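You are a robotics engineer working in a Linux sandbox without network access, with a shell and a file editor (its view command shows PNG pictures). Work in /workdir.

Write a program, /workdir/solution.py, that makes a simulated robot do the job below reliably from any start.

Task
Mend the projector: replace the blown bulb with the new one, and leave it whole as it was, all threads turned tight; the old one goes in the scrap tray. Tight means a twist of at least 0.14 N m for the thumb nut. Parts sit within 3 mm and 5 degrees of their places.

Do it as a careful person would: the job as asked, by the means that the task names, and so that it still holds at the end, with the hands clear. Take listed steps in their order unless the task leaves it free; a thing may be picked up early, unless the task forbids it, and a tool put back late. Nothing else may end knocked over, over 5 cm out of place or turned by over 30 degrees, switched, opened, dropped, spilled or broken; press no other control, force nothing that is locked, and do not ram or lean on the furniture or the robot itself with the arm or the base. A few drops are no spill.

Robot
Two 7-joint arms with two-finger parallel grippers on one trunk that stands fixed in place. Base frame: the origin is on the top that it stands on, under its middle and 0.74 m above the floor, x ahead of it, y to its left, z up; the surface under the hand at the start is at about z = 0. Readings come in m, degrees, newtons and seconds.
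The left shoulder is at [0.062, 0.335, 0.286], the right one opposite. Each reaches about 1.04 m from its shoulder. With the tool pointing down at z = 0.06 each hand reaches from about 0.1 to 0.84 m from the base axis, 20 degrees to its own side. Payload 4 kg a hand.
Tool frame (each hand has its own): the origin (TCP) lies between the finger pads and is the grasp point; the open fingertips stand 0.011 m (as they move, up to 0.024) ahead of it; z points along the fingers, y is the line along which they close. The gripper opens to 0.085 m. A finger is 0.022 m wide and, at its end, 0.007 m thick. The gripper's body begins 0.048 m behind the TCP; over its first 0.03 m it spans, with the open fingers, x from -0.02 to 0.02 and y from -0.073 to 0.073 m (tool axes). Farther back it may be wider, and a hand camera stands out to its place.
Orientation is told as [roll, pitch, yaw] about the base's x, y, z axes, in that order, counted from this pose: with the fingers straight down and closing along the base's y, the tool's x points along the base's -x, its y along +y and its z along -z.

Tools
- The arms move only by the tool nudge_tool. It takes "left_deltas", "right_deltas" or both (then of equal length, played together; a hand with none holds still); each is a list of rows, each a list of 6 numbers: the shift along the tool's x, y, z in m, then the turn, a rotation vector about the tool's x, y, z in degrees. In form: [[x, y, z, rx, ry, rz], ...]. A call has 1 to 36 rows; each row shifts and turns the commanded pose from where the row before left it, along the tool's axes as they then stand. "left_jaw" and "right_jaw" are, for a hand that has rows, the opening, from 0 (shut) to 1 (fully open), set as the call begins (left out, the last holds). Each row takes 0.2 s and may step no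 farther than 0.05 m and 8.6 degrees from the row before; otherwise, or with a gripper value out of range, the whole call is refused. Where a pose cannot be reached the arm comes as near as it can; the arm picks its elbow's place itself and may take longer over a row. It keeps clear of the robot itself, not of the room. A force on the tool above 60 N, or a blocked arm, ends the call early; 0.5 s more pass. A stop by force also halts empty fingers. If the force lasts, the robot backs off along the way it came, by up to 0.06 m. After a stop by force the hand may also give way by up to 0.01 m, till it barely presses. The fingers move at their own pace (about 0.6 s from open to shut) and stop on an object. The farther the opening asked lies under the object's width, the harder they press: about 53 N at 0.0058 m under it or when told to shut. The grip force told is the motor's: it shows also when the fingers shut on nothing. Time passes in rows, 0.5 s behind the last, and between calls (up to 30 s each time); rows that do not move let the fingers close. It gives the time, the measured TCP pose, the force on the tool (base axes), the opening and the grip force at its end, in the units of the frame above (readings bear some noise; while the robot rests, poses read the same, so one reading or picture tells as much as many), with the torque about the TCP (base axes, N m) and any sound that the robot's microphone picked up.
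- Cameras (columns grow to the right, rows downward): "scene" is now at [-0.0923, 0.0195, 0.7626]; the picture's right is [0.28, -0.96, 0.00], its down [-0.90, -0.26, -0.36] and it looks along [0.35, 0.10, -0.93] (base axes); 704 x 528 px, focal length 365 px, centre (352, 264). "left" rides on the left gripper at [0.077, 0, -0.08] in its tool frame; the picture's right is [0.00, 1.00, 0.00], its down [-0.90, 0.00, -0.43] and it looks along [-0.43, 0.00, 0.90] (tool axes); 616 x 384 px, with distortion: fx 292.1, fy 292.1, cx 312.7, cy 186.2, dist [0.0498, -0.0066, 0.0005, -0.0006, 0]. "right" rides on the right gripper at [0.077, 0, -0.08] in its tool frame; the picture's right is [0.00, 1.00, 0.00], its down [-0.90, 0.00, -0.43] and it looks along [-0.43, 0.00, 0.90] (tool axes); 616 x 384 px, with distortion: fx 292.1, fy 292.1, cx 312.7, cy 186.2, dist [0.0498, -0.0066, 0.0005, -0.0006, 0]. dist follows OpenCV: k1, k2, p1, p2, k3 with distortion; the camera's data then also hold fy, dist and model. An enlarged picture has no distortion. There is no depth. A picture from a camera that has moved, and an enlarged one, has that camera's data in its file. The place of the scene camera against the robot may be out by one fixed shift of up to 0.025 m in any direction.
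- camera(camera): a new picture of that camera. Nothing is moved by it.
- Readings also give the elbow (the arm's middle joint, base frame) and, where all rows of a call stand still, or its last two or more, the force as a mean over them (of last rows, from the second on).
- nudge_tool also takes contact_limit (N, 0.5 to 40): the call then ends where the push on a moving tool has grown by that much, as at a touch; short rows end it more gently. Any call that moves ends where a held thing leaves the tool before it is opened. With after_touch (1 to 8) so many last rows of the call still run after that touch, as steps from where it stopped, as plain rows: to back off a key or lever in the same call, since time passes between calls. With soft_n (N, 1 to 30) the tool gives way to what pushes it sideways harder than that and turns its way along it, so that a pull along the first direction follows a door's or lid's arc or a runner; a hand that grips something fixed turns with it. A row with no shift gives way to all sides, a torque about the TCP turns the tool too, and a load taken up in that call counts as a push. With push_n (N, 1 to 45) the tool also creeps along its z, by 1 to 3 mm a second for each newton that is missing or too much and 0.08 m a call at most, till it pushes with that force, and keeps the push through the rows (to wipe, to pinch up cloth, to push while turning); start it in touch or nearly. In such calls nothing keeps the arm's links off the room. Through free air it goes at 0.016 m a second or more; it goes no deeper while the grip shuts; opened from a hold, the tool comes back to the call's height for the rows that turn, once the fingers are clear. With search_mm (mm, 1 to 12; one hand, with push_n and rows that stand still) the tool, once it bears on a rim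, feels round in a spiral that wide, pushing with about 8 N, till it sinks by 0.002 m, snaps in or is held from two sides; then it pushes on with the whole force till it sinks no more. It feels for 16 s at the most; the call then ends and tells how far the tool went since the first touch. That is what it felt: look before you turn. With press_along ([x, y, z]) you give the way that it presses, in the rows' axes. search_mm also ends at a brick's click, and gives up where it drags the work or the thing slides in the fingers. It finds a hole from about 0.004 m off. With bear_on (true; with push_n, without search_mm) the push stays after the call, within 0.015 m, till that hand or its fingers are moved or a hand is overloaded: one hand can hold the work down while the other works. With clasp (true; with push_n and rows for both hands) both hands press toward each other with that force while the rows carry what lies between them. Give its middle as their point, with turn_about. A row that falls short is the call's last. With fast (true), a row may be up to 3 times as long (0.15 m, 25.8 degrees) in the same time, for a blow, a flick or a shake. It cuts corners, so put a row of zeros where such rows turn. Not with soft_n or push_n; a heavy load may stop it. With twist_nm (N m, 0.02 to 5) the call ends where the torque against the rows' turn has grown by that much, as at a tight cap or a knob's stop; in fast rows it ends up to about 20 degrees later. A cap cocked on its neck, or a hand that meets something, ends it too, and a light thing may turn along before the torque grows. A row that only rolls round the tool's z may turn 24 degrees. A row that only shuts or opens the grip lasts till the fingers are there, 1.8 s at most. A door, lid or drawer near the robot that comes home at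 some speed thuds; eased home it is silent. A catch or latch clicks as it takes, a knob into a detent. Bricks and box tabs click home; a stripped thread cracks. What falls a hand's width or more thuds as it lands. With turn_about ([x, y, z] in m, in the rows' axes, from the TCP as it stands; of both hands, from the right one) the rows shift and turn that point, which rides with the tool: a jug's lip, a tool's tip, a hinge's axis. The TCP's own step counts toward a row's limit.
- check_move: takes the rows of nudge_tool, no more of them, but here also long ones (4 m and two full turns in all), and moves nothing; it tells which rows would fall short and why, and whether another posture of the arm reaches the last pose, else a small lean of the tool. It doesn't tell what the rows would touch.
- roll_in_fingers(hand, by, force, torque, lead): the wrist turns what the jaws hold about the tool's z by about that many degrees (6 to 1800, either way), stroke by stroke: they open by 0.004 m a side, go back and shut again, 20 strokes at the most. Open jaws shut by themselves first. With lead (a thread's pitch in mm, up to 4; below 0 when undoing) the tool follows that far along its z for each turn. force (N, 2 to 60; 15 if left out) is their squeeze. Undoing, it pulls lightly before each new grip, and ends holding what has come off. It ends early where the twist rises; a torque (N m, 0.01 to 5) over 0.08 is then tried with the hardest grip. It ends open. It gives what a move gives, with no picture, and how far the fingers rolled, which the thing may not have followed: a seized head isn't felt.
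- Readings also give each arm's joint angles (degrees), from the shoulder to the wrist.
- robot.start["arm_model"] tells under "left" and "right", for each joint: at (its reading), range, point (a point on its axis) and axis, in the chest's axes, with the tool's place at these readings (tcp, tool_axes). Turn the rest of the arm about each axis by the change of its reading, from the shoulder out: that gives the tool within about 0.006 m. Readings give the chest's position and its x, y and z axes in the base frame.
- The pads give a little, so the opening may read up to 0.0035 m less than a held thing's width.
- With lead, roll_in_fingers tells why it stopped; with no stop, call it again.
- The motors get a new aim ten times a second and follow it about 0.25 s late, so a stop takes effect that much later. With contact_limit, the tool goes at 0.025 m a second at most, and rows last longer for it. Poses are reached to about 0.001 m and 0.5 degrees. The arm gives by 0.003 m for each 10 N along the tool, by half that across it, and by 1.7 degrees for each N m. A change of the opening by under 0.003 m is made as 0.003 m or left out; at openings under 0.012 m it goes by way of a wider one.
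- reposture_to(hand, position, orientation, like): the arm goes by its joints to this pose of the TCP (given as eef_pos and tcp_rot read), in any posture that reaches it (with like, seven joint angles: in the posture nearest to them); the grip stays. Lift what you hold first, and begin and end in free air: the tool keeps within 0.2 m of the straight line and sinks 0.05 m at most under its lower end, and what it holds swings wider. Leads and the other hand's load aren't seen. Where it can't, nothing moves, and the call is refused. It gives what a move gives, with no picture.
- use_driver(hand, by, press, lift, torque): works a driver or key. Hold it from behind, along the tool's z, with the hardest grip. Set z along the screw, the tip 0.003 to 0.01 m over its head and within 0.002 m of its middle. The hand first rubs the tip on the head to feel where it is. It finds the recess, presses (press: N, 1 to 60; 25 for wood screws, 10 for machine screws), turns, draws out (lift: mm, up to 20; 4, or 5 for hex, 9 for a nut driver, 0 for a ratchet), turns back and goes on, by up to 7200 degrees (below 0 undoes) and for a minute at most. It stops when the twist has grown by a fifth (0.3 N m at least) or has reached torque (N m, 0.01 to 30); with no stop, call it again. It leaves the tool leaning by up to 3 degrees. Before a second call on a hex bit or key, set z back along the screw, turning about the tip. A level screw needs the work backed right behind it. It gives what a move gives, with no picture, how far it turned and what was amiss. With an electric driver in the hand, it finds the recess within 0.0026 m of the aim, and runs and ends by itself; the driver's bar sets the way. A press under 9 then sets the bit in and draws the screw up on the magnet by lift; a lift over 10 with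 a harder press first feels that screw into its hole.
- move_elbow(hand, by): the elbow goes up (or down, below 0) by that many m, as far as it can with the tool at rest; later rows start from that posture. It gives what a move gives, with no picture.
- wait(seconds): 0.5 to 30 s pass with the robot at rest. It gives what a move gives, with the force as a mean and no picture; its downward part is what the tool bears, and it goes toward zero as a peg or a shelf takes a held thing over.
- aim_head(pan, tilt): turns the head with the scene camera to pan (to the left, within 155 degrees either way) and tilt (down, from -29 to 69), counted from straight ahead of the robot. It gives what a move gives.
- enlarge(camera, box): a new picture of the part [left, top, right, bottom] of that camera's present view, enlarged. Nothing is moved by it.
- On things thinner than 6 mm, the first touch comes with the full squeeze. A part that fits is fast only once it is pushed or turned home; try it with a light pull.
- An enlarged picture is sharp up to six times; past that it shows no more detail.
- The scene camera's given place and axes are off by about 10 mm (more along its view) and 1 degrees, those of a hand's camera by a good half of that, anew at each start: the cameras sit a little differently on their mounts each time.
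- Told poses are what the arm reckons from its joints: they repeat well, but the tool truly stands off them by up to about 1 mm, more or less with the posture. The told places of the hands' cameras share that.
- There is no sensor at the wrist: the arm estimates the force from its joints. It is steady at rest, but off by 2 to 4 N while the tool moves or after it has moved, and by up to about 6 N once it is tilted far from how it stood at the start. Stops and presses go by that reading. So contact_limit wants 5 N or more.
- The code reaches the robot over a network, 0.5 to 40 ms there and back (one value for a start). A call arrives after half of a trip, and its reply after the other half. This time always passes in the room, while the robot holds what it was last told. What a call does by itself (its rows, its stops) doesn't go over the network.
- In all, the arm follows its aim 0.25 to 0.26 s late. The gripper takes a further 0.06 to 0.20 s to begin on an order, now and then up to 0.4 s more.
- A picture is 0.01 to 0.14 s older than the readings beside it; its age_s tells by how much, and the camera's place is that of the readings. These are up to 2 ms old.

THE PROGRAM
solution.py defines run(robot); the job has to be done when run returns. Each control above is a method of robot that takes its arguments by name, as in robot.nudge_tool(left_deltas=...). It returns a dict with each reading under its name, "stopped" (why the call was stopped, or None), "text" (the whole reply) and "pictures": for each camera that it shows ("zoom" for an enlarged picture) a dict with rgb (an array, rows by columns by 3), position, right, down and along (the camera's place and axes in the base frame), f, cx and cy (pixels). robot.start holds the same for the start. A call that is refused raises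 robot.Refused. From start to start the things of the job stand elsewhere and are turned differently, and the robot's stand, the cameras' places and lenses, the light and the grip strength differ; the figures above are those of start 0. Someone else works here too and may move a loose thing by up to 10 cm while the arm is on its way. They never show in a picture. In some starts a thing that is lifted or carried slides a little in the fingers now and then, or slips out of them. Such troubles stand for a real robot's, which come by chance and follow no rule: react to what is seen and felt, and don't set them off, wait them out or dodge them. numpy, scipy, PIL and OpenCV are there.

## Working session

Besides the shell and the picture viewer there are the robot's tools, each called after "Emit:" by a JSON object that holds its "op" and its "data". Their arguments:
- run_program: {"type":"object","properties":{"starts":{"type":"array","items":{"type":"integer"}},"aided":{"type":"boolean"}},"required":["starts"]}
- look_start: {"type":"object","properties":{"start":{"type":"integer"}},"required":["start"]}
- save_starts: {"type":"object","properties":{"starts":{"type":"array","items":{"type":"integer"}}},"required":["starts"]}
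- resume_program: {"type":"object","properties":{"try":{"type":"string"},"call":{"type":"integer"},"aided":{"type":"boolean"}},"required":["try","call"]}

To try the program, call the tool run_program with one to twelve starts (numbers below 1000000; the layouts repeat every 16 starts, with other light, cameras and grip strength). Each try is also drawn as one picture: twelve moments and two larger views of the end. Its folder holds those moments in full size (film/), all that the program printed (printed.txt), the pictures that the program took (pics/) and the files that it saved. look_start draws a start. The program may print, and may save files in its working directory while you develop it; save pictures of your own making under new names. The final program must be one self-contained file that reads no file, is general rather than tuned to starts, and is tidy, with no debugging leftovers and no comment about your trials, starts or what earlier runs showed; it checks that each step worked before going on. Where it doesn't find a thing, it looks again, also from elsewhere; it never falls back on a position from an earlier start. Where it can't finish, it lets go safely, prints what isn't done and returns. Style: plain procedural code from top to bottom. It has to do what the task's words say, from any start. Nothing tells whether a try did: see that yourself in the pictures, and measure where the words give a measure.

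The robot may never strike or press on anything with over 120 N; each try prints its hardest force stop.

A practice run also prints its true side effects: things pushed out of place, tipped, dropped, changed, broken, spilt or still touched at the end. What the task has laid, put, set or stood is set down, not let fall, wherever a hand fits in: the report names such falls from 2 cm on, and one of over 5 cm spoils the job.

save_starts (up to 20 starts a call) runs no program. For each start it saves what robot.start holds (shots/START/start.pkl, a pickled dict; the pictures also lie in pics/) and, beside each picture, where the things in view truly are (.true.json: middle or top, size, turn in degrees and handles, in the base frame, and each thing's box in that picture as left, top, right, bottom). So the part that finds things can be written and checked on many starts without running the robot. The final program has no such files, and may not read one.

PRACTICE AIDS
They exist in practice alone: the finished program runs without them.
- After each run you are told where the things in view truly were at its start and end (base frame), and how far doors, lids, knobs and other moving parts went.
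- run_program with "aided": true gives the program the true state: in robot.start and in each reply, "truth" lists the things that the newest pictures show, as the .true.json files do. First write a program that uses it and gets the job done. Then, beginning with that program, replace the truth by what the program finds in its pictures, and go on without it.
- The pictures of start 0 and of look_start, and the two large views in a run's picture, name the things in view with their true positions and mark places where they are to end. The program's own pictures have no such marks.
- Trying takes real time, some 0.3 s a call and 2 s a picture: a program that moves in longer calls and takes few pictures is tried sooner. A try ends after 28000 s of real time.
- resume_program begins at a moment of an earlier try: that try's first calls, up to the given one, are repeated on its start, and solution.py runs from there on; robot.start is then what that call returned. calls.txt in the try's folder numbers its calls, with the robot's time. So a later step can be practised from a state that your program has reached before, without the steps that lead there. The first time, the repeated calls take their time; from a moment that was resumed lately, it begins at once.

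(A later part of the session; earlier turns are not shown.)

```bash
cd /workdir && cat dev/d_plan.py
```

```text
# ----------------------------------------------------------------------------- the room
# Whatever is neither bare wood nor a known thing counts as an obstacle: a wall if it is very wide,
# otherwise something as tall as a stand-up leaflet.

CELL, MAP_CORNER, MAP_SIZE = 0.01, np.array([-0.9, -1.1]), (200, 220)
CELLS = np.dstack([np.indices(MAP_SIZE).transpose(1, 2, 0) * CELL + MAP_CORNER, np.zeros(MAP_SIZE)])
FLOOR, WALL_HEIGHT, CLUTTER_HEIGHT = -0.74, 2.0, 0.28

room = {"obstacles": []}


def cover(blocks, pitch):
    """Balls that cover some blocks."""
    points = np.concatenate([box(*[np.linspace(low, high, int(np.ceil((high - low) / pitch)) + 1)
                                   for low, high in block]) for block in blocks])
    return np.c_[points, np.full(len(points), 0.6 * pitch)]


def footprints(names):
    return np.concatenate([placed(where[name], cover(SHAPES[name]["blocks"], 0.025))[:, :2] for name in names])


def in_sight(view, grid):
    """Which points of a grid a picture shows, with neither the robot nor a known thing in front."""
    balls = np.concatenate([MAST_BALLS, cover(MAST_BLOCKS, 0.03), robot_balls("left"), robot_balls("right")]
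                           + [placed(pose, cover(SHAPES[name]["blocks"], 0.025)) for name, pose in where.items()])
    eye, points = camera_pose(view)[:3, 3], grid.reshape(-1, 3)
    rays = (points - eye) / np.linalg.norm(points - eye, axis=1, keepdims=True)
    shown = inside(view, project(view, points))
    for ball in balls:
        beyond = ((ball[:3] - eye) ** 2).sum() - ball[3] ** 2
        if beyond > 0:
            shown &= rays @ (ball[:3] - eye) < np.sqrt(beyond)
    return shown.reshape(grid.shape[:2])


def on_grid(view, image, grid):
    return sample(image.astype(np.float32), project(view, grid.reshape(-1, 3)).reshape(*grid.shape[:2], 2))


def wooden(view, grid):
    return on_grid(view, view["masks"]["wood"], grid) > 0.5


def grain_mismatch(view, earlier, height):
    """How ill the grain in two pictures of one camera agrees, if all that they show is at this height."""
    eye = camera_pose(view)[:3, 3]
    grid = eye + (cv2.resize(CELLS, None, fx=3, fy=3) - eye) * (1 - height / eye[2])
    first, second = (on_grid(one, one["light"] - cv2.GaussianBlur(one["light"], (0, 0), 4), grid)
                     for one in (view, earlier))
    mismatch = np.minimum(np.abs(first - second), 0.05)
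    return cv2.blur(cv2.resize(mismatch, MAP_SIZE[::-1], interpolation=cv2.INTER_AREA), (7, 3)) + 1e-6


def distance_map(cells):
    return cv2.distanceTransform((~cells).astype(np.uint8), cv2.DIST_L2, 5) * CELL


def wide_parts(cells, radius):
    return distance_map(distance_map(~cells) > radius) <= radius


def map_room(views, earlier):
    """Map the room from a picture of each camera. Earlier pictures of the hands' cameras, from a
    little way off, tell the table from the floor, which is wooden too."""
    seen = {camera: in_sight(view, CELLS) for camera, view in views.items()}
    wood = {camera: seen[camera] & wooden(view, CELLS) for camera, view in views.items()}
    bare = np.any(list(wood.values()), axis=0)
    clutter = np.where(seen["scene"], ~wood["scene"], (seen["left"] | seen["right"]) & ~bare)
    room["obstacles"] = [(WALL_HEIGHT, distance_map(wide_parts(~bare, 0.3))),
                         (CLUTTER_HEIGHT, distance_map(wide_parts(clutter, 0.035)))]
    table, floor = np.zeros(MAP_SIZE, bool), np.zeros(MAP_SIZE, bool)
    for hand in SIDE:
        ratio = grain_mismatch(views[hand], earlier[hand], 0) / grain_mismatch(views[hand], earlier[hand], FLOOR)
        table |= wide_parts(wood[hand] & (ratio < 0.9), 0.02)
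        floor |= wide_parts(wood[hand] & (ratio > 1), 0.03)
    under = cdist(CELLS.reshape(-1, 3)[:, :2], footprints(where)).min(axis=1).reshape(MAP_SIZE) < 0.045
    room["free"] = np.minimum(distance_map(wide_parts(~(table | under), 0.02)), distance_map(floor) - 0.035)


def on_map(layer, points):
    i, j = np.clip(((points[:, :2] - MAP_CORNER) / CELL).round(), 0, np.array(MAP_SIZE) - 1).astype(int).T
    return layer[i, j]


# ----------------------------------------------------------------------------- keeping clear

HOVER, SLACK, SHUT = 0.06, 0.013, 0.002


class NoWay(RuntimeError):
    pass


def rest_pose(hand):
    """High up and out of the other arm's way, with the camera looking down on the table."""
    return tool_pose([0.42, 0.33 * SIDE[hand], 0.6], 0, -20)


def gripper_balls(width):
    return np.r_[HAND_BALLS + [0, 0, 0, 0.002], finger_balls(width)]


def surroundings(hand, without=None):
    """The boxes and balls that a hand has to keep clear of while the other one is at rest."""
    frames, halves = [], []
    standing = [(pose, SHAPES[name]["blocks"]) for name, pose in where.items() if name != without]
    for pose, blocks in standing + [(np.eye(4), MAST_BLOCKS)]:
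        frames += [np.linalg.inv(pose @ shift(*block.mean(axis=1)))[:3] for block in blocks]
        halves += [np.ptp(block, axis=1) / 2 for block in blocks]
    idle = other(hand)
    balls = np.r_[MAST_BALLS, column_balls(idle), arm_balls(idle, posture(idle, rest_pose(idle))),
                  placed(rest_pose(idle), gripper_balls(FULL_OPENING))]
    return {"hand": hand, "frames": np.concatenate(frames), "halves": np.concatenate(halves),
            "balls": balls, "column": column_balls(hand)}


def gaps(around, joints, gear):
    """The room left about each ball of an arm and of the gear that rides with its tool."""
    hand = around["hand"]
    tool, arm = placed(links(hand, joints)[2], gear), arm_balls(hand, joints)
    balls = np.r_[tool, arm[2:]]
    middles = balls[:, :3]
    local = middles @ around["frames"][:, :3].T + around["frames"][:, 3]
    beyond = np.maximum(np.abs(local) - around["halves"], 0).reshape(len(balls), -1, 3)
    left = [middles[:, 2], np.sqrt((beyond ** 2).sum(axis=2).min(axis=1)),
            (cdist(middles, around["balls"][:, :3]) - around["balls"][:, 3]).min(axis=1)]
    left += [np.hypot(on_map(layer, middles), np.maximum(middles[:, 2] - height, 0))
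             for height, layer in room["obstacles"]]
    own = np.r_[around["column"], arm[:6]]
    to_itself = (cdist(tool[:, :3], own[:, :3]) - own[:, 3]).min(axis=1)
    left.append(np.r_[to_itself, np.ones(len(arm) - 2)])
    return np.min(left, axis=0) - balls[:, 3]


def hidden(around, tool, point):
    """Whether a known thing stands between the camera of a tool and what lies about a point."""
    ray = np.linspace(apply(tool, HAND_CAMERA), point, 60)[:-7]
    local = ray @ around["frames"][:, :3].T + around["frames"][:, 3]
    return (np.abs(local) < around["halves"]).reshape(len(ray), -1, 3).all(axis=2).any()


def effort(around, pose, gear, lift=HOVER, start=None):
    """How cramped it is to come straight down to a pose, and how far from a posture; infinite if it can't be done."""
    hand, total, before = around["hand"], 0.0, None
    for height in (0, lift / 2, lift):
        joints = posture(hand, raised(pose, height), np.zeros(7) if before is None else before)
        if joints is None or (before is not None and np.abs(joints - before).max() > 30):
            return np.inf
        left = gaps(around, joints, gear)
        if left.min() < 0:
            return np.inf
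        total += 0.03 * np.exp(-left / 0.012).sum() + np.exp((np.abs(joints) - JOINT_LIMITS) / 8).sum() / 3
        total += 0.3 * np.exp(-left[:len(HAND_BALLS)] / 0.008).sum()
        total += 0.15 * (joints[4] / 90) ** 4 + np.exp((30 - joints[3]) / 12) / 3
        total += 2 * sum(np.abs(joints - failed).max() < 10 for failed in rig["failed postures"][hand])
        before = joints
    return total if start is None else total + strides(start, joints) / 40


def waypoints(around, ends, gear):
    """Postures that a way may pass through: the one at rest, some above its ends, and some that
    lead from its ends to ever more room."""
    hand, dice = around["hand"], np.random.default_rng(0)

    def room_at(joints):
        usable = (np.abs(joints) < JOINT_LIMITS).all() and joints[3] > 20 and joints[1] > -15
        return gaps(around, joints, gear).min() if usable else -1.0

    postures = [posture(hand, rest_pose(hand))]
    for end, far in (ends, ends[::-1]):
        postures += [posture(hand, raised(links(hand, end)[2], height), end) for height in (0.04, 0.1, 0.2)]
        for joints in (end, end):
            for size in (0.5, 0.5, 1, 1, 1, 1.5, 2):
                joints = max(joints + size * dice.normal(size=(16, 7)) * [4, 4, 0, 5, 8, 8, 12], key=room_at)
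                postures += [joints, np.r_[joints[:4], far[4:]], np.r_[far[0], joints[1:]]]
    return [joints for joints in postures if joints is not None and room_at(joints) > 0]


def strides(first, second):
    return np.abs((second - first) / [2, 2, 2, 2, 4, 4, 8]).max()


def crowding(around, first, second, gear, least):
    """How near to things the arm passes between two postures; infinite if nearer than least.
    To carry a load high up or past the table's edge counts too."""
    total = 0.0
    for joints in np.linspace(second, first, int(strides(first, second)) + 1, endpoint=False):
        left = gaps(around, joints, gear).min()
        if left < least:
            return np.inf
        total += 40 * np.exp(-left / 0.01)
        if rig["load"]:
            point = links(around["hand"], joints)[2][None, :3, 3]
            total += 15 * max(point[0, 2] - 0.12, 0) + 4 * (on_map(room["free"], point)[0] < 0.02)
    return total


def route(hand, goal, gear):
    """A short way with room to spare to a pose, as the postures to pass through."""
    around, now, end = surroundings(hand), reading(hand, "joint angles"), posture(hand, goal)
    if end is None:
        raise RuntimeError("the %s hand can't reach its goal" % hand)
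    least = min(0.004, gaps(around, now, gear).min(), gaps(around, end, gear).min()) - 0.002
    stops = [now, end] + waypoints(around, (now, end), gear)
    queue, reached = [(0.0, 0.0, True, [0])], set()
    while queue:
        estimate, cost, checked, way = heapq.heappop(queue)
        last = way[-1]
        if last in reached:
            continue
        if not checked:
            extra = crowding(around, stops[way[-2]], stops[last], gear, least)
            if extra < np.inf:
                heapq.heappush(queue, (estimate + extra, cost + extra, True, way))
        elif last == 1:
            return [stops[index] for index in way]
        else:
            reached.add(last)
            for index, joints in enumerate(stops):
                so_far = cost + 8 + strides(stops[last], joints)
                heapq.heappush(queue, (so_far + 1.5 * strides(joints, end) + 8 * (index != 1), so_far, False,
                                       way + [index]))
    raise NoWay("the %s hand has no clear way to its goal" % hand)


# ----------------------------------------------------------------------------- grips and places

LEANS = range(-60, 61, 15)


def facing(pose, tool):
    """The pose of a round thing, turned about its own axis so that its y lies along the tool's."""
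    return pose @ turn("z", bearing((np.linalg.inv(pose) @ tool)[:3, 1]) - 90)


def top_grip(name, pose, heading, lean=0.0):
    """The tool's pose for taking an upright thing from above."""
    shape = SHAPES[name]
    return tool_pose(apply(pose, [0, 0, shape["pinch"]]), heading, lean) @ shift(z=0.012 - fingertip(shape["width"]))


def hood_grips(pose):
    """The ways to take the hood, however it rests, across its width or its height."""
    for axis, way, lean in itertools.product((1, 2), (1, -1), LEANS):
        across, width = way * pose[:3, axis], 2 * HOOD["half"][axis]
        if abs(across[2]) < 0.5:
            tool = (shift(*pose[:3, 3]) @ turn("z", bearing(across) - 90) @ turn("x", np.degrees(np.arcsin(across[2])))
                    @ turn("y", lean) @ FINGERS_DOWN)
            nearest = apply(np.linalg.inv(tool) @ pose, hull_points("hood"))[:, 2].min()
            yield abs(lean) / 30 + axis - 1, width, tool @ shift(z=nearest + 0.034 - fingertip(width))


def low_grips(name, pose, turns, leans, rolls=(0,), slides=(0,)):
    """Ways to take a round thing with the fingertips close over what it rests on.
    Turns count from a grip across its axis; slides move the fingers sideways off its middle."""
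    shape, level = SHAPES[name], apply(pose, hull_points(name))[:, 2].min()
    half, steepness = shape["half"][2], abs(pose[2, 2])
    for turned_by, lean, roll, slide in itertools.product(turns, leans, rolls, slides):
        way = np.cos(np.radians(turned_by))
        endways = abs(way) < 0.3 and steepness < 0.5
        width, along = 2 * half if endways else shape["width"], 0
        if not endways and steepness < 0.8:
            along = max(shape["waist"] - 0.011 * way * np.sin(np.radians(lean)), 0.0115 - half)
        tool = (shift(*apply(pose, [0, 0, along])) @ turn("z", bearing(pose[:3, 2]) + turned_by) @ shift(slide)
                @ turn("x", roll) @ turn("y", lean) @ FINGERS_DOWN)
        corner = 0.011 * abs(tool[2, 0]) + ((width + SLACK) / 2 + 0.007) * abs(tool[2, 1])
        past = min((tool[2, 3] - level - 0.003 - corner) / -tool[2, 2], 0.012)
        askew = 4 * abs(np.sin(np.radians(2 * turned_by))) * (steepness < 0.8)
        if past > -0.0005:
            yield (abs(lean) / 100 + abs(roll) / 10 + abs(slide) / 0.007 + 1.5 * endways + askew, width,
                   tool @ shift(z=past - fingertip(width)))


def grips(name, pose):
    """The sure ways to take a thing, each as a cost, the width between the fingers and the tool's pose."""
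    shape = SHAPES[name]
    if name == "hood":
        yield from hood_grips(pose)
    elif upright(pose):
        for heading, lean in itertools.product(range(0, 360, 15), (0,) if shape is NUT else (0, 15, -15, 30, -30)):
            yield abs(lean) / 30, shape["width"], top_grip(name, pose, heading, lean)
    elif pose[2, 2] < -0.8:
        yield from low_grips(name, pose, range(0, 360, 15), (15, 25))
    else:
        yield from low_grips(name, pose, (0, 180), LEANS, (0, 10, -10))
        if pose[2, 2] < 0.5:
            yield from low_grips(name, pose, (90, 270), range(-40, 41, 5))


def corner_grips(name, pose):
    """Less sure ways, to get a round thing out from beside something else."""
    if SHAPES[name]["round"]:
        slides, rolls = (0, 0.007, -0.007), (0, 10, -10, 20, -20)
        yield from low_grips(name, pose, range(0, 360, 90), LEANS, rolls, slides)
        if name in NUTS or upright(pose):
            yield from low_grips(name, pose, range(0, 360, 15), LEANS, slides=slides)
        else:
            yield from low_grips(name, pose, (0, 180), LEANS, rolls, (0.016, -0.016))


def hold_in(tool, name, width):
    """A thing's pose in the frame of the tool that takes it."""
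    round_grip = SHAPES[name]["round"] and width == SHAPES[name]["width"]
    return np.linalg.inv(tool) @ (facing(where[name], tool) if round_grip else where[name])


def lift_for(name):
    return 0.105 if name == "hood" else HOVER


def load_balls(name, hold):
    return placed(hold, cover(SHAPES[name]["blocks"], 0.025))


def detour(around, ends, gear):
    """A cost for how high a load has to go to pass straight from one tool pose to another."""
    for level in (0.1, 0.2, 0.28):
        if level > max(end[2, 3] for end in ends):
            first, second = (posture(around["hand"], raised(end, level - end[2, 3])) for end in ends)
            if first is not None and second is not None and all(
                    gaps(around, joints, gear).min() > 0
                    for joints in np.linspace(first, second, int(strides(first, second) / 2) + 2)):
                return 4 * (level - 0.1)
    return 3.5


def best_goal(around, name, width, hold, start, goals, bound=np.inf):
    """The cheapest of the goals (cost, pose of the thing) for a thing held in this way, from a tool pose."""
    gear, to_tool, best = gripper_balls(width + SLACK), np.linalg.inv(hold), (bound, None)
    loaded, joints = np.r_[gear, load_balls(name, hold)], posture(around["hand"], start)
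    for cost, goal in goals:
        if cost >= best[0]:
            break
        tool = goal @ to_tool
        cost += effort(around, tool, gear, lift_for(name), joints) if tool[2, 2] < -0.2 else np.inf
        if cost < best[0]:
            best = min(best, (cost + detour(around, (start, tool), loaded), goal), key=lambda option: option[0])
    return best


def roomy_grips(around, name, ways):
    """Of some grips, the cheapest one for each hand and hold that has room, cheapest first."""
    options = {}
    for hand, (cost, width, tool) in itertools.product(around, ways):
        cost += effort(around[hand], tool, gripper_balls(width + SLACK), lift_for(name))
        cost += 0.2 * (hand != rig["hand"])
        kind = (hand, *hold_in(tool, name, width).round(3).ravel())
        if cost < options.get(kind, (np.inf,))[0]:
            options[kind] = (cost, hand, width, tool)
    return sorted(options.values(), key=lambda option: option[0])


def plan(name, destination):
    """The hand, width and tool pose with which a thing is best taken to one of the goals at a destination."""
    around, goals = {hand: surroundings(hand, name) for hand in SIDE}, destination(name)
    for ways in (grips,) if destination is to_projector else (grips, corner_grips):
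        bound, best = np.inf, None
        for cost, hand, width, tool in roomy_grips(around, name, ways(name, where[name]))[:60]:
            rest, goal = best_goal(around[hand], name, width, hold_in(tool, name, width), tool, goals, bound - cost)
            if goal is not None:
                bound, best = cost + rest, (hand, width, tool)
        if best:
            return best
    raise NoWay("no hand has room to move the " + name)


def pushing_poses(name, way):
    """Tool poses, each with a cost, that have the shut fingertips low behind a thing to be pushed a level way."""
    pose = where[name]
    extent = ((pose[:3, 3] - apply(pose, box(*SHAPES[name]["blocks"][0]))) @ way).max()
    x, y, _ = pose[:3, 3] - (extent + 0.014) * way
    level = apply(pose, hull_points(name))[:, 2].min() + 0.003
    for heading, lean, roll in itertools.product(range(0, 360, 30), (0, 25, -25, 50, -50), (0, 20, -20, 40, -40)):
        tool = turn("z", heading) @ turn("x", roll) @ turn("y", lean) @ FINGERS_DOWN @ shift(z=-0.021)
        balls = placed(tool, finger_balls(SHUT))
        for aside in (0, 0.007, -0.007):
            place = shift(x - aside * way[1], y + aside * way[0], level - (balls[:, 2] - balls[:, 3]).min())
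            yield (abs(lean) + abs(roll)) / 100 + abs(aside) / 0.007, place @ tool


def plan_push(name):
    """The hand, its first pose and the shift by which a thing is best pushed to where it can be taken, or None."""
    around, pose, gear = {hand: surroundings(hand, name) for hand in SIDE}, where[name], gripper_balls(SHUT)
    bound, best = np.inf, None
    for way in (turn("z", heading)[:3, 0] for heading in range(0, 360, 30)):
        starts = sorted(((cost + effort(whole, tool, gear), whole["hand"], tool) for whole in map(surroundings, SIDE)
                         for cost, tool in pushing_poses(name, way)), key=lambda start: start[0])[:60]
        for length in (0.03, 0.06, 0.1):
            moved = shift(*length * way) @ pose
            if (starts[0][0] >= bound or ground(name, moved[:3, 3]) != ground(name, pose[:3, 3])
                    or on_map(room["free"], moved[None, :3, 3])[0] < 0.02):
                continue
            taking = min((grip[0] for grip in roomy_grips(around, name, grips(name, moved))), default=np.inf)
            for cost, hand, tool in starts:
                cost += taking + 10 * length
                if cost < bound:
                    cost += max(effort(around[hand], shift(*part * way) @ tool, gear)
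                                for part in np.arange(length + 0.005, 0, -0.015))
                if cost < bound:
                    bound, best = cost, (hand, tool, shift(*(length + 0.005) * way))
    return best


def laid_on(name, spots, attitude):
    """Goals for a thing, tipped in this way and turned every way, on spots (cost, x, y, height)."""
    poses = [turn("z", yaw) @ grounded(name, attitude) for yaw in range(0, 360, 20)]
    return [(cost, shift(x, y, level) @ pose) for pose in poses for cost, x, y, level in spots]


def table_spots(name):
    """Spots with room for a thing; those in front, near the projector and far from all else cost least."""
    radius = np.linalg.norm(SHAPES[name]["half"][:2] if name == "hood" else SHAPES[name]["half"])
    points = CELLS[::3, ::3][room["free"][::3, ::3] > radius]
    apart = cdist(points[:, :2], np.vstack([footprints(set(where) - mounted - {name})] + rig["bad spots"]))
    apart = apart.min(axis=1) - radius
    costs = (3 * np.exp(-apart / 0.03) + 1.5 * np.exp((radius - on_map(room["free"], points)) / 0.02)
             + 2.5 * np.linalg.norm(points[:, :2] - where["projector"][:2, 3], axis=1)
             + 8 * np.maximum(0.1 - points[:, 0], 0))
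    if name == "hood":
        tall = np.vstack([footprints(["projector"]), cover(MAST_BLOCKS, 0.025)[:, :2]]
                         + [shoulder(hand)[:2] for hand in SIDE])
        elbow_room = np.min([cdist(points[:, :2], tall).min(axis=1)]
                            + [on_map(layer, points) for _, layer in room["obstacles"]], axis=0)
        costs += 30 * np.maximum(0.2 - elbow_room, 0)
    return sorted((cost, *point) for cost, point in zip(costs[apart > 0.015], points[apart > 0.015]))[:150]


def serving_hands(name):
    """The hands that reach a part's place on the projector."""
    place = home(name)
    return [hand for hand in SIDE if posture(hand, top_grip(name, place, outward(hand, place[:3, 3]))) is not None]


def easiest(around, point, gear):
    """The effort and the tool pose of the easiest way to a point with the fingers straight down."""
    poses = [tool_pose(point, heading) for heading in range(0, 360, 45)]
    return min(((effort(around, pose, gear), pose) for pose in poses), key=lambda option: option[0])


def to_table(name):
    """Goals from which a part can be taken to the projector: upright, or lying where it can be stood up."""
    shape, spots, usable = SHAPES[name], table_spots(name), []
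    around, gear = {hand: surroundings(hand, name) for hand in SIDE}, gripper_balls(shape["width"] + SLACK)
    above = {hand: easiest(around[hand], np.r_[home(name)[:2, 3], 0.19], gear)[1] for hand in serving_hands(name)}
    for cost, x, y, level in spots:
        grip, again = top_grip(name, shift(x, y, shape["half"][2]), 0), [np.inf]
        for hand in above:
            cramped, tool = easiest(around[hand], grip[:3, 3], gear)
            if cramped < np.inf:
                again.append(cramped / 2 + detour(around[hand], (tool, above[hand]), gear))
        if min(again) < np.inf:
            usable.append((cost + min(again), x, y, level))
    goals = laid_on(name, usable, np.eye(4))
    for tilt in (90, -90, -105) if shape is NUT else (90, -90):
        for cost, lying in laid_on(name, spots[::4], turn("y", tilt)):
            leaning = [tool_pose(lying[:3, 3] + [0, 0, 0.015], bearing(lying[:3, 2]) + back, lean)
                       for back, lean in ((0, 30), (180, -45))]
            again = min(effort(around[hand], tool, gear) for hand in SIDE for tool in leaning)
            if again < np.inf:
                goals.append((abs(tilt) / 15 + cost + again, lying))
    if shape is NUT or shape is HOOD:
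        goals += laid_on(name, [(20 + cost, *spot) for cost, *spot in usable[::4]],
                         turn("y", 180) if shape is NUT else turn("x", 90))
    return sorted(goals, key=lambda goal: goal[0])


def to_tray(name):
    """Goals in the middle of the tray, the flattest first."""
    return [goal for cost, tilt in ((0, 90), (0.2, 75), (0.5, 60), (1.2, 45), (8, 0)) for side in (1, -1)
            for goal in laid_on(name, [(cost, *where["tray"][:2, 3], TRAY_FLOOR)], turn("y", side * tilt))]


def to_projector(name):
    return [(0, home(name) @ turn("z", yaw)) for yaw in range(0, 360, 15 if SHAPES[name]["round"] else 360)]
```

```bash
cd /workdir && cat dev/b_things.py dev/c_sight.py
```

```text
# ----------------------------------------------------------------------------- the things
# A shape has a frame at its middle, z along its axis (the projector's is on the table under the
# hood, x toward the lens). Its "parts" are convex coloured pieces to find it by, "outlines" and
# "details" serve to fit it, and "blocks" are the boxes that the robot has to keep clear of.


def box(x, y, z):
    return np.array(list(itertools.product(x, y, z)), float)


def turned(*profile, x=0.0):
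    """The points of a round part about a vertical axis, from pairs of radius and height."""
    angles = np.linspace(0, 2 * np.pi, 24, endpoint=False)
    return np.array([(x + r * np.cos(a), r * np.sin(a), z) for r, z in profile for a in angles])


def solid(half, parts, details=(), **more):
    blocks = np.array([[(-h, h) for h in half]])
    return {"half": half, "parts": parts, "outlines": parts, "details": list(details), "blocks": blocks, **more}


DECK, HOOD_TOP, POST_TOP, SOCKET_TOP, TRAY_FLOOR = 0.078, 0.148, 0.159, 0.092, 0.004
PITCH, THREAD = 0.001, 0.006
BULB_BASE = (turned((0.0097, -0.03), (0.0097, -0.0115)), "brass")
BULB_GLASS = turned((0.0105, -0.0115), (0.0125, -0.007), (0.0125, 0.0205))
BULB_CAP = turned((0.0125, 0.0205), (0.0122, 0.0235), (0.009, 0.0275), (0.003, 0.03))
BULB = {"width": 0.025, "pinch": 0.011, "waist": 0.007, "round": True}
TRAY_OUTLINE = np.concatenate([turned((0.011, 0.014), (0.006, -0.014)) + corner
                               for corner in box((-0.054, 0.054), (-0.039, 0.039), (0,))])

KNURL = turned((0.0103, -0.0035), (0.011, -0.0028), (0.011, 0.0068), (0.0103, 0.0075))
COLLAR = turned((0.0074, -0.0075), (0.0074, -0.0035))
NUT = solid((0.011, 0.011, 0.0075), [(KNURL, "brass"), (COLLAR, "brass")],
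            [(turned((0.0036, z)), "dark") for z in (0.0074, -0.0074)], outlines=[(np.r_[KNURL, COLLAR], "brass")],
            width=0.0218, pinch=0.0065, waist=0.0, round=True)
NEW_BULB = solid((0.0125, 0.0125, 0.03), [(BULB_CAP, "blue"), BULB_BASE, (BULB_GLASS, "grey")], **BULB)
OLD_BULB = solid((0.0125, 0.0125, 0.03), [BULB_BASE, (np.r_[turned((0.0105, -0.0115)), BULB_CAP], "dark")], **BULB)
TOP_SLOTS = [(box((x - 0.0017, x + 0.0017), (-0.0164, 0.0164), (0.0354,)), "slot")
             for x in 0.0015 + 0.0097 * np.arange(-2.5, 3)]
SIDE_SLOTS = [(box((-0.036, 0.036), (y,), (z - 0.0015, z + 0.0015)), "slot")
              for y in (-0.0274, 0.0274) for z in 0.003 + 0.008 * np.arange(-2, 3)]
HOOD = solid((0.052, 0.027, 0.035), [(box((-0.052, 0.052), (-0.027, 0.027), (-0.035, 0.035)), "teal")],
             TOP_SLOTS + SIDE_SLOTS, width=0.054, pinch=0.013, round=False)
HOLDER = solid((0.025, 0.025, 0.009), [(box((-0.025, 0.025), (-0.025, 0.025), (-0.009, 0.009)), "brass")],
               round=False)
TRAY = solid((0.065, 0.05, 0.014), [(TRAY_OUTLINE, "red")], round=False, blocks=np.array([
    [(-0.065, -0.057), (-0.05, 0.05), (-0.014, 0.014)], [(0.057, 0.065), (-0.05, 0.05), (-0.014, 0.014)],
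    [(-0.065, 0.065), (-0.05, -0.042), (-0.014, 0.014)], [(-0.065, 0.065), (0.042, 0.05), (-0.014, 0.014)],
    [(-0.065, 0.065), (-0.05, 0.05), (-0.014, TRAY_FLOOR - 0.014)]]))
CASE = [(box((-0.0812, -0.0628), (0.0478, 0.0606), (0.080, 0.083)), "red"),
        (box((-0.094, 0.141), (-0.074, 0.074), (0, DECK - 0.001)), "grey")]
PROJECTOR = {
    "parts": CASE, "outlines": CASE, "details": [], "round": False,
    "blocks": np.array([
        [(-0.095, 0.142), (-0.075, 0.075), (0, DECK)], [(0.1, 0.108), (-0.07, 0.07), (0, 0.137)],
        [(0.108, 0.193), (-0.036, 0.036), (0.07, 0.146)], [(-0.084, -0.06), (0.046, 0.062), (0, 0.088)],
        [(0.0425, 0.0475), (0.0175, 0.0225), (0, POST_TOP)],
        [(-0.0475, -0.0425), (-0.0225, -0.0175), (0, POST_TOP)],
        [(0.019, 0.027), (-0.017, 0.017), (0, 0.13)], [(-0.04, -0.03), (-0.017, 0.017), (0, 0.13)]])}
SOCKET_RING = (turned((0.0158, DECK), (0.0158, SOCKET_TOP - 0.001), x=-0.008), "light")
MAST_BLOCKS = np.array([[(-0.055, 0.055), (-0.055, 0.055), (0, 0.06)], [(-0.1, 0.072), (-0.03, 0.03), (0, 0.115)]])

SHAPES = {"projector": PROJECTOR, "hood": HOOD, "front nut": NUT, "rear nut": NUT, "old bulb": OLD_BULB,
          "new bulb": NEW_BULB, "tray": TRAY, "holder": HOLDER}
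HOMES = {"hood": shift(0, 0, 0.113), "front nut": shift(0.0452, 0.0201, 0.1555),
         "rear nut": shift(-0.0452, -0.0201, 0.1555), "old bulb": shift(-0.008, 0, 0.108),
         "new bulb": shift(-0.008, 0, 0.108)}
NUTS = ("front nut", "rear nut")

where = {}
mounted = set()


def home(name):
    return where["projector"] @ HOMES[name]


def upright(pose):
    return pose[2, 2] > 0.8


def hull_points(name):
    return np.concatenate([points for points, _ in SHAPES[name]["parts"]])


def pieces(name, kind):
    """The parts, outlines or details of a thing; the projector's take in what is mounted on it in sight."""
    own = list(SHAPES[name][kind])
    if name == "projector":
        riders = [rider for rider in ("hood",) + NUTS if rider in mounted]
        own = [(apply(HOMES[rider], points), colour)
               for rider in riders for points, colour in SHAPES[rider][kind]] + own
        if kind == "details" and "hood" not in mounted:
            own.append(SOCKET_RING)
    return own


def within(name, point, half_x, half_y, middle=0.0):
    if name not in where:
        return False
    x, y, _ = apply(np.linalg.inv(where[name]), point)
    return abs(x - middle) < half_x and abs(y) < half_y


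def ground(name, point):
    """The height of the surface on which a loose thing would rest at a point."""
    if name in ("projector", "tray", "holder"):
        return 0.0
    if name != "hood" and within("hood", point, 0.052, 0.027):
        return where["hood"][2, 3] + HOOD["half"][2]
    if within("projector", point, 0.118, 0.075, 0.0235):
        return DECK
    return TRAY_FLOOR if within("tray", point, 0.06, 0.045) else 0.0


def grounded(name, attitude):
    """A thing turned in this way, with its middle over the origin and its lowest point on the table."""
    return shift(z=-apply(attitude, hull_points(name))[:, 2].min()) @ attitude


def resting_poses(name):
    """The ways in which a thing can rest over the origin."""
    shape = SHAPES[name]
    if shape["round"]:
        steep, slant = ((0, 180), (45, 90)) if shape is NUT else ((0,), (90,))
        attitudes = ([turn("y", tilt) for tilt in steep]
                     + [turn("z", yaw) @ turn("y", tilt) for tilt in slant for yaw in range(0, 360, 20)])
    elif shape is HOOD:
        attitudes = [turn("z", yaw) @ turn(axis, tilt) for yaw in range(0, 360, 15)
                     for axis, tilt in (("y", 0), ("y", 90), ("y", 180), ("x", 90))]
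    else:
        attitudes = [turn("z", yaw) for yaw in (range(0, 360, 10) if shape is PROJECTOR else range(0, 180, 15))]
    return [grounded(name, attitude) for attitude in attitudes]


# ----------------------------------------------------------------------------- pictures

CONTRAST = {"teal": 0.2, "slot": 0.12, "red": 0.25, "brass": 0.2, "blue": 0.15, "grey": 0.12, "dark": 0.2,
            "light": 0.15}
WOOD = (0.195, 0.465)
SURE = 0.48


def colour_cast(red, yellow, light):
    """How far the commonest warm colour in a wide picture is from that of the wooden table."""
    warm = (light > 3.8) & (light < 5.2)
    counts, reds, yellows = np.histogram2d(red[warm], yellow[warm], (40, 45), ((0, 0.4), (0.28, 0.73)))
    i, j = np.unravel_index(cv2.GaussianBlur(counts, (0, 0), 1.5).argmax(), counts.shape)
    return np.float32(reds[i] - WOOD[0]), np.float32(yellows[j] - WOOD[1])


def make_view(camera, picture):
    """A picture as maps of how much each pixel has of each colour, and which pixels count as that colour."""
    mount = shift(*picture["position"])
    mount[:3, :3] = np.array([picture["right"], picture["down"], picture["along"]]).T
    r, g, b = cv2.split(np.log(cv2.GaussianBlur(picture["rgb"].astype(np.float32), (0, 0), 0.8) + 10))
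    red, yellow, light = r - g, (r + g) / 2 - b, (r + g + b) / 3
    if camera not in rig["cast"]:
        rig["cast"][camera] = colour_cast(red, yellow, light)
    red, yellow = red - rig["cast"][camera][0], yellow - rig["cast"][camera][1]
    teal, brass = -0.75 * red - 0.5 * yellow, np.maximum(yellow, 12 * (r - np.log(238)))
    masks = {"teal": (red < -0.13) & (yellow < 0.03) & (red < 1.25 * yellow),
             "blue": (yellow < -0.12) & (red < -0.07) & (red >= 1.25 * yellow),
             "brass": (brass > 0.78) & (red < 0.5), "red": (red > 0.5) & (yellow < red + 0.1),
             "grey": (np.abs(red) < 0.14) & (np.abs(yellow - 0.05) < 0.25),
             "dark": (light < 4.5) & (np.abs(red - 0.1) < 0.3) & (np.abs(yellow) < 0.3),
             "wood": (np.abs(red - WOOD[0]) < 0.11) & (np.abs(yellow - WOOD[1] - 0.03) < 0.2)}
    view = {"camera": camera, "mount": mount, "size": np.array(r.shape[::-1]), "focal": picture["f"],
            "centre": np.array([picture["cx"], picture["cy"]]),
            "dist": np.array(picture.get("dist", np.zeros(5)), float), "masks": masks,
            "teal": teal, "slot": -teal, "red": red, "brass": brass, "blue": -yellow,
            "grey": -np.abs(yellow), "dark": -light, "light": light}
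    view["fingers"] = own_fingers(view)
    masks["dark"][view["fingers"]] = masks["grey"][view["fingers"]] = False
    return view


def own_fingers(view):
    """The pixels that may show the robot's fingers, which are dark and grey too."""
    canvas, eye = np.zeros(view["size"][::-1], np.uint8), camera_pose(view)
    for hand in SIDE:
        for ball in placed(measured(hand), finger_balls(reading(hand, "gripper_width"))):
            depth = (ball[:3] - eye[:3, 3]) @ eye[:3, 2]
            if depth > 1.5 * ball[3]:
                middle = project(view, ball[:3])[0].astype(int).tolist()
                cv2.circle(canvas, middle, int(ball[3] * view["focal"] / depth), 1, -1)
    return canvas > 0


def look(camera):
    return make_view(camera, command("camera", camera=camera)["pictures"][camera])


def look_closer(view, point, times):
    """An enlarged picture about a point, from the camera of a view that has just been taken."""
    half = view["size"] / times / 2
    middle = np.clip(project(view, point)[0], half, view["size"] - half)
    edges = np.r_[middle - half, middle + half].round().astype(int).tolist()
    return make_view(view["camera"], command("enlarge", camera=view["camera"], box=edges)["pictures"]["zoom"])


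def camera_pose(view):
    return view["mount"] @ step(rig["camera error"][view["camera"]])


def project(view, points):
    """The pixels of points; those behind the camera land far outside the picture."""
    pose = camera_pose(view)
    local = (np.atleast_2d(points) - pose[:3, 3]) @ pose[:3, :3]
    x, y = np.clip(local[:, :2] / np.maximum(local[:, 2:], 1e-3), -2.5, 2.5).T
    k1, k2, p1, p2, k3 = view["dist"]
    r2 = x * x + y * y
    gain = 1 + r2 * (k1 + r2 * (k2 + r2 * k3))
    bent = np.c_[x * gain + 2 * p1 * x * y + p2 * (r2 + 2 * x * x),
                 y * gain + 2 * p2 * x * y + p1 * (r2 + 2 * y * y)]
    return bent * view["focal"] + view["centre"]


def point_seen(view, pixel, height):
    """The point at a given height that shows at a pixel, or None."""
    flat = ((np.asarray(pixel) - view["centre"]) / view["focal"]).reshape(1, 1, 2)
    pose = camera_pose(view)
    ray = pose[:3, :3] @ np.r_[cv2.undistortPoints(flat, np.eye(3), view["dist"]).ravel(), 1]
    if ray[2] > -0.15 or pose[2, 3] < height + 0.02:
        return None
    return pose[:3, 3] + ray * (height - pose[2, 3]) / ray[2]


def sample(image, pixels):
    grid = np.asarray(pixels, np.float32)
    return cv2.remap(image, grid[..., 0], grid[..., 1], cv2.INTER_LINEAR, borderMode=cv2.BORDER_REPLICATE)


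def inside(view, pixels):
    return ((pixels > 2) & (pixels < view["size"] - 3)).all(axis=-1)


def paint(canvas, pixels, value):
    hull = cv2.convexHull(np.round(pixels * 8).astype(np.int32))
    cv2.fillConvexPoly(canvas, hull, int(value), cv2.LINE_8, 3)


# ----------------------------------------------------------------------------- fitting shapes to edges


def outline(view, points):
    """Points along the outline of a convex part in a picture, with their outward directions there."""
    pixels = project(view, points)
    hull = cv2.convexHull(pixels.astype(np.float32), returnPoints=False).ravel()
    sides = pixels[np.roll(hull, -1)] - pixels[hull]
    lengths = np.linalg.norm(sides, axis=1) + 1e-9
    ends = np.cumsum(lengths)
    count = int(np.clip(ends[-1] / 3, 12, 120))
    along = (np.arange(count) + 0.5) * ends[-1] / count
    side = np.searchsorted(ends, along)
    share = ((ends[side] - along) / lengths[side])[:, None]
    spots = points[hull[side]] * share + points[np.roll(hull, -1)[side]] * (1 - share)
    return spots, sides[side][:, ::-1] * [1, -1] / lengths[side, None]


def find_edges(view, name, pose, reach):
    """Seek the edges of a thing across its outlines, as far as reach.

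    Each row holds a point of the thing, the direction across the outline there, and how far
    along that direction the edge lies in the picture."""
    parts, eye = pieces(name, "outlines"), (np.linalg.inv(pose) @ camera_pose(view))[:3, 3]
    for points, colour in pieces(name, "details") if reach < 0.0035 else ():
        face = np.ptp(points, axis=0).argmin()
        if eye[face] / points[0, face] > (1.3 if face == 2 else 3):
            parts.append((points, colour))
    found = []
    for points, colour in parts:
        spots, normals = outline(view, apply(pose, points))
        pixels = project(view, spots)
        depth = np.linalg.norm(camera_pose(view)[:3, 3] - spots.mean(axis=0))
        span = float(np.clip(reach * view["focal"] / depth, 2.5, 40))
        offsets = np.arange(-np.ceil(span) - 1.5, np.ceil(span) + 2, 0.5)
        profiles = sample(view[colour], pixels[:, None] + offsets[:, None] * normals[:, None])
        drop, offsets = (profiles[:, :-6] - profiles[:, 6:]) / CONTRAST[colour], offsets[3:-3]
        peaks = (drop[:, 1:-1] >= drop[:, :-2]) & (drop[:, 1:-1] > drop[:, 2:]) & (drop[:, 1:-1] > 1)
        merit = (1 + 0.2 * drop) * (1 - 0.4 * (offsets / np.ceil(span)) ** 2)
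        best = np.argmax(merit[:, 1:-1] * peaks, axis=1) + 1
        before, top, after = (drop[np.arange(len(best)), best + k] for k in (-1, 0, 1))
        at = offsets[best] + 0.25 * (after - before) / np.maximum(2 * top - before - after, 1e-6)
        rows = np.c_[apply(np.linalg.inv(pose), spots), normals, (pixels * normals).sum(axis=1) + at]
        found.append(rows[peaks.any(axis=1) & inside(view, pixels)])
    return np.concatenate(found)


def misses(view, edges, pose, reach):
    """How far the outlines lie from the edges found, with wild ones weighed down."""
    if not len(edges):
        return np.zeros(0)
    off = (project(view, apply(pose, edges[:, :3])) * edges[:, 3:5]).sum(axis=1) - edges[:, 5]
    return np.sign(off) * np.sqrt(np.log1p((off / max(0.5, 300 * reach)) ** 2))


def settle(views, name, changed, count, reaches):
    """Seek the amounts, none far from zero, for which the pose changed(amounts) lies best on the edges."""

    def all_misses(amounts, edges, reach):
        pose = changed(amounts)
        return np.concatenate([misses(view, found, pose, reach) for view, found in zip(views, edges)] + [amounts])

    amounts = np.zeros(count)
    for reach in reaches:
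        edges = [find_edges(view, name, changed(amounts), reach) for view in views]
        amounts = least_squares(all_misses, amounts, args=(edges, reach), xtol=1e-4, ftol=1e-5).x
    return changed(amounts)


def fit(views, name, pose, frame, spread, reaches=(0.008, 0.005, 0.003, 0.0015)):
    """Move a thing onto its edges in some pictures. Spread tells how far it may be off along and
    about each axis of the frame; where that is zero, it stays."""
    free = np.flatnonzero(spread)
    local = np.linalg.inv(frame) @ pose

    def changed(amounts):
        row = np.zeros(6)
        row[free] = amounts * np.array(spread)[free]
        return frame @ step(row) @ local

    return settle(views, name, changed, len(free), reaches)


def fit_projector(views, pose, camera_too):
    """Find where the projector stands, and if asked how the camera sits on its mount, from several pictures."""
    camera = views[0]["camera"]
    known = rig["camera error"][camera]
    spread = np.r_[camera_too * np.array([0.006, 0.006, 0.006, 0.6, 0.6, 0.6]), 0.05, 0.05, 20]

    def changed(amounts):
        values = amounts * spread
        rig["camera error"][camera] = known + values[:6]
        return pose @ shift(*values[6:8]) @ turn("z", values[8])

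    return settle(views, "projector", changed, 9, (0.018, 0.012, 0.006, 0.003, 0.0015, 0.001)[0 if camera_too else 2:])


def fit_resting(views, name, pose):
    turns = 0 if SHAPES[name]["round"] and abs(pose[2, 2]) > 0.8 else 10
    return fit(views, name, pose, shift(*pose[:3, 3]), (0.01, 0.01, 0, 0, 0, turns))


# ----------------------------------------------------------------------------- finding things


def likeness(view, name, pose, lead=0.15):
    """How well the colours in a picture match a thing at this pose, from 0 to 1.
    Its first colour counts for a share of at least lead, however little of it would show."""
    parts = [(apply(pose, points), colour) for points, colour in pieces(name, "parts")]
    colours, eye = list(dict.fromkeys(colour for _, colour in parts)), camera_pose(view)[:3, 3]
    parts.sort(key=lambda part: -np.linalg.norm(part[0].mean(axis=0) - eye))
    pixels = [project(view, points) for points, _ in parts]
    low, high = np.concatenate(pixels).min(axis=0), np.concatenate(pixels).max(axis=0)
    margin = 2 + min(0.3 * (high - low).min(), 20)
    low = np.clip(low - margin, 0, view["size"]).astype(int)
    high = np.clip(high + margin, 0, view["size"]).astype(int)
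    if (high - low).min() < 4:
        return 0.0
    window = np.s_[low[1]:high[1], low[0]:high[0]]
    labels = np.zeros((high - low)[::-1], np.uint8)
    for corners, (_, colour) in zip(pixels, parts):
        paint(labels, corners - low, colours.index(colour) + 1)
    if not SHAPES[name]["round"]:
        labels[view["fingers"][window]] = len(colours) + 1
    areas, fits = [], []
    for label, colour in enumerate(colours, 1):
        drawn, seen = labels == label, view["masks"][colour][window] & (labels <= len(colours))
        either = drawn if colour == "grey" else drawn | seen
        areas.append(drawn.sum() + 1e-6)
        fits.append(np.sqrt((drawn & seen).sum() / max(either.sum(), 1)))
    shown = inside(view, np.concatenate(pixels)).mean()
    if name == "projector":
        return np.average(fits, weights=np.minimum(areas, 0.03 * sum(areas))) ** 2 * min(1, 0.3 + 1.4 * shown)
    around = view["masks"]["wood"][window][labels == 0]
    setting = min(1, 0.4 + 2 * around.mean()) if ground(name, pose[:3, 3]) == 0 and len(around) else 1
    whole = shown ** 2 if SHAPES[name]["round"] else min(1, 0.3 + 1.4 * shown)
    fits = np.maximum(fits, [0.5 if colour == "grey" else 0.02 for colour in colours])
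    areas[0] = max(areas[0], lead * sum(areas))
    return np.exp(2 * np.average(np.log(fits), weights=areas)) * whole * setting


def spine(name, pose):
    return apply(pose, [(0, 0, z * SHAPES[name]["half"][2]) for z in (-0.7, 0, 0.7)])


def taken(name, pose):
    """Whether a pose is out of the robot's reach, or another thing is known to be there."""
    if min(np.linalg.norm(pose[:2, 3] - shoulder(hand)[:2]) for hand in SIDE) > 0.7:
        return True
    for neighbour, at in where.items():
        if neighbour not in (name, "projector", "tray", "hood") and SHAPES[name]["round"]:
            if cdist(spine(neighbour, at), spine(name, pose)).min() < SHAPES[neighbour]["half"][0] + 0.004:
                return True
    return sum(distance(pose, wrong) < 0.025 for wrong in rig["false leads"].get(name, [])) > 1


def patches(view, colour):
    """The largest patches of a colour, as their areas and middles."""
    _, _, stats, middles = cv2.connectedComponentsWithStats(view["masks"][colour].astype(np.uint8))
    return sorted(zip(stats[1:, cv2.CC_STAT_AREA], middles[1:].tolist()), reverse=True)[:25]


def guesses(view, name, rests):
    """Poses in which a thing would explain one of the patches of its leading colours."""
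    levels = (0.0, TRAY_FLOOR, DECK, HOOD_TOP, 2 * HOOD["half"][2])
    for points, colour in pieces(name, "parts")[:2 if "bulb" in name else 1]:
        for (area, pixel), level in itertools.product(patches(view, colour), levels):
            for rest in rests:
                lead = apply(rest, points.mean(axis=0))
                point = point_seen(view, pixel, level + lead[2])
                if point is None:
                    break
                pose = shift(*(point - lead)) @ rest
                if abs(ground(name, pose[:3, 3]) - level) > 0.002:
                    continue
                drawn = cv2.convexHull(project(view, apply(pose, points)).astype(np.float32))
                if not 0.08 * cv2.contourArea(drawn) < area < 2.5 * cv2.contourArea(drawn) + 10:
                    break
                if not taken(name, pose):
                    yield pose


def matches(view, name, like=None):
    """The best matches for a thing in a picture, as likeness and pose, two at most from one place.
    Given a pose, only those count that have the same side up."""
    rests = [rest for rest in resting_poses(name)
             if like is None or np.allclose(rest[2, 1:3], like[2, 1:3], atol=0.25)]
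    leads = []
    for pose in sorted(guesses(view, name, rests), key=lambda pose: -likeness(view, name, pose)):
        if len(leads) < 6 and sum(distance(pose, lead) < 0.04 for lead in leads) < 2:
            leads.append(pose)
    fitted = [fit_resting([view], name, pose) for pose in leads]
    return sorted(((likeness(view, name, pose), pose) for pose in fitted), key=lambda match: -match[0])


def seek(view, name):
    """The pose of a thing in a picture just taken, or None. What looks small is checked enlarged."""
    checked = []
    for score, pose in matches(view, name):
        times = min(5, distance(camera_pose(view), pose) / np.ptp(hull_points(name), axis=0).max() / 4)
        if times > 1.5 and score > 0.15 and all(distance(pose, seen) > 0.04 for seen in checked):
            checked.append(pose)
            score, pose = (matches(look_closer(view, pose[:3, 3], times), name) + [(0, None)])[0]
        elif times > 1.5:
            continue
        if score > SURE:
            return pose
    return None


def support(views, name, pose):
    """How well the colours and edges in some pictures bear out a pose; each picture may be a little off."""
    colours, edges = 0.0, 0
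    for view in views:
        across = shift(*(pose - camera_pose(view))[:3, 3]) @ camera_pose(view)
        seen = fit([view], name, pose, across, (0.002, 0.002, 0, 0, 0, 0), (0.002, 0.001))
        colours, edges = colours + likeness(view, name, seen), edges + len(find_edges(view, name, seen, 0.0005))
    return colours * edges


def hood_fits(views, rests):
    """The hood fitted to some pictures in each of the twelve ways that it can rest."""

    def colours(pose):
        return sum(likeness(view, "hood", pose) for view in views)

    for axis in range(3):
        leads = sorted((pose for pose in rests if abs(pose[2, axis]) > 0.5), key=colours)[-8:]
        best = max((fit(views, "hood", pose, shift(*pose[:3, 3]), (0.01, 0.01, 0.005, 4, 4, 10), (0.015, 0.008, 0.004))
                    for pose in leads), key=colours)
        for pose in (best @ turn("x", x) @ turn("z", z) for x in (0, 180) for z in (0, 180)):
            yield fit(views, "hood", pose, pose, (0.003, 0.003, 0.003, 2, 2, 2), (0.003, 0.0015))


def attitude_seen(views, name, near):
    """The pose that best explains pictures from several sides of a nut or the hood near a point, or None."""
    points = [pose[:3, 3] for view in views for score, pose in matches(view, name)[:1]
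              if score > SURE and np.linalg.norm(pose[:3, 3] - near) < 0.05]
    if 2 * len(points) < len(views):
        return None
    point = np.median(points, axis=0)
    rests = [shift(*point[:2], ground(name, point)) @ rest for rest in resting_poses(name)]
    if name == "hood":
        poses = hood_fits(views, rests)
    else:
        poses = [fit_resting(views, name, pose) for pose in rests + [raised(home(nut), THREAD) for nut in NUTS]]
    return max(poses, key=lambda pose: support(views, name, pose))
```

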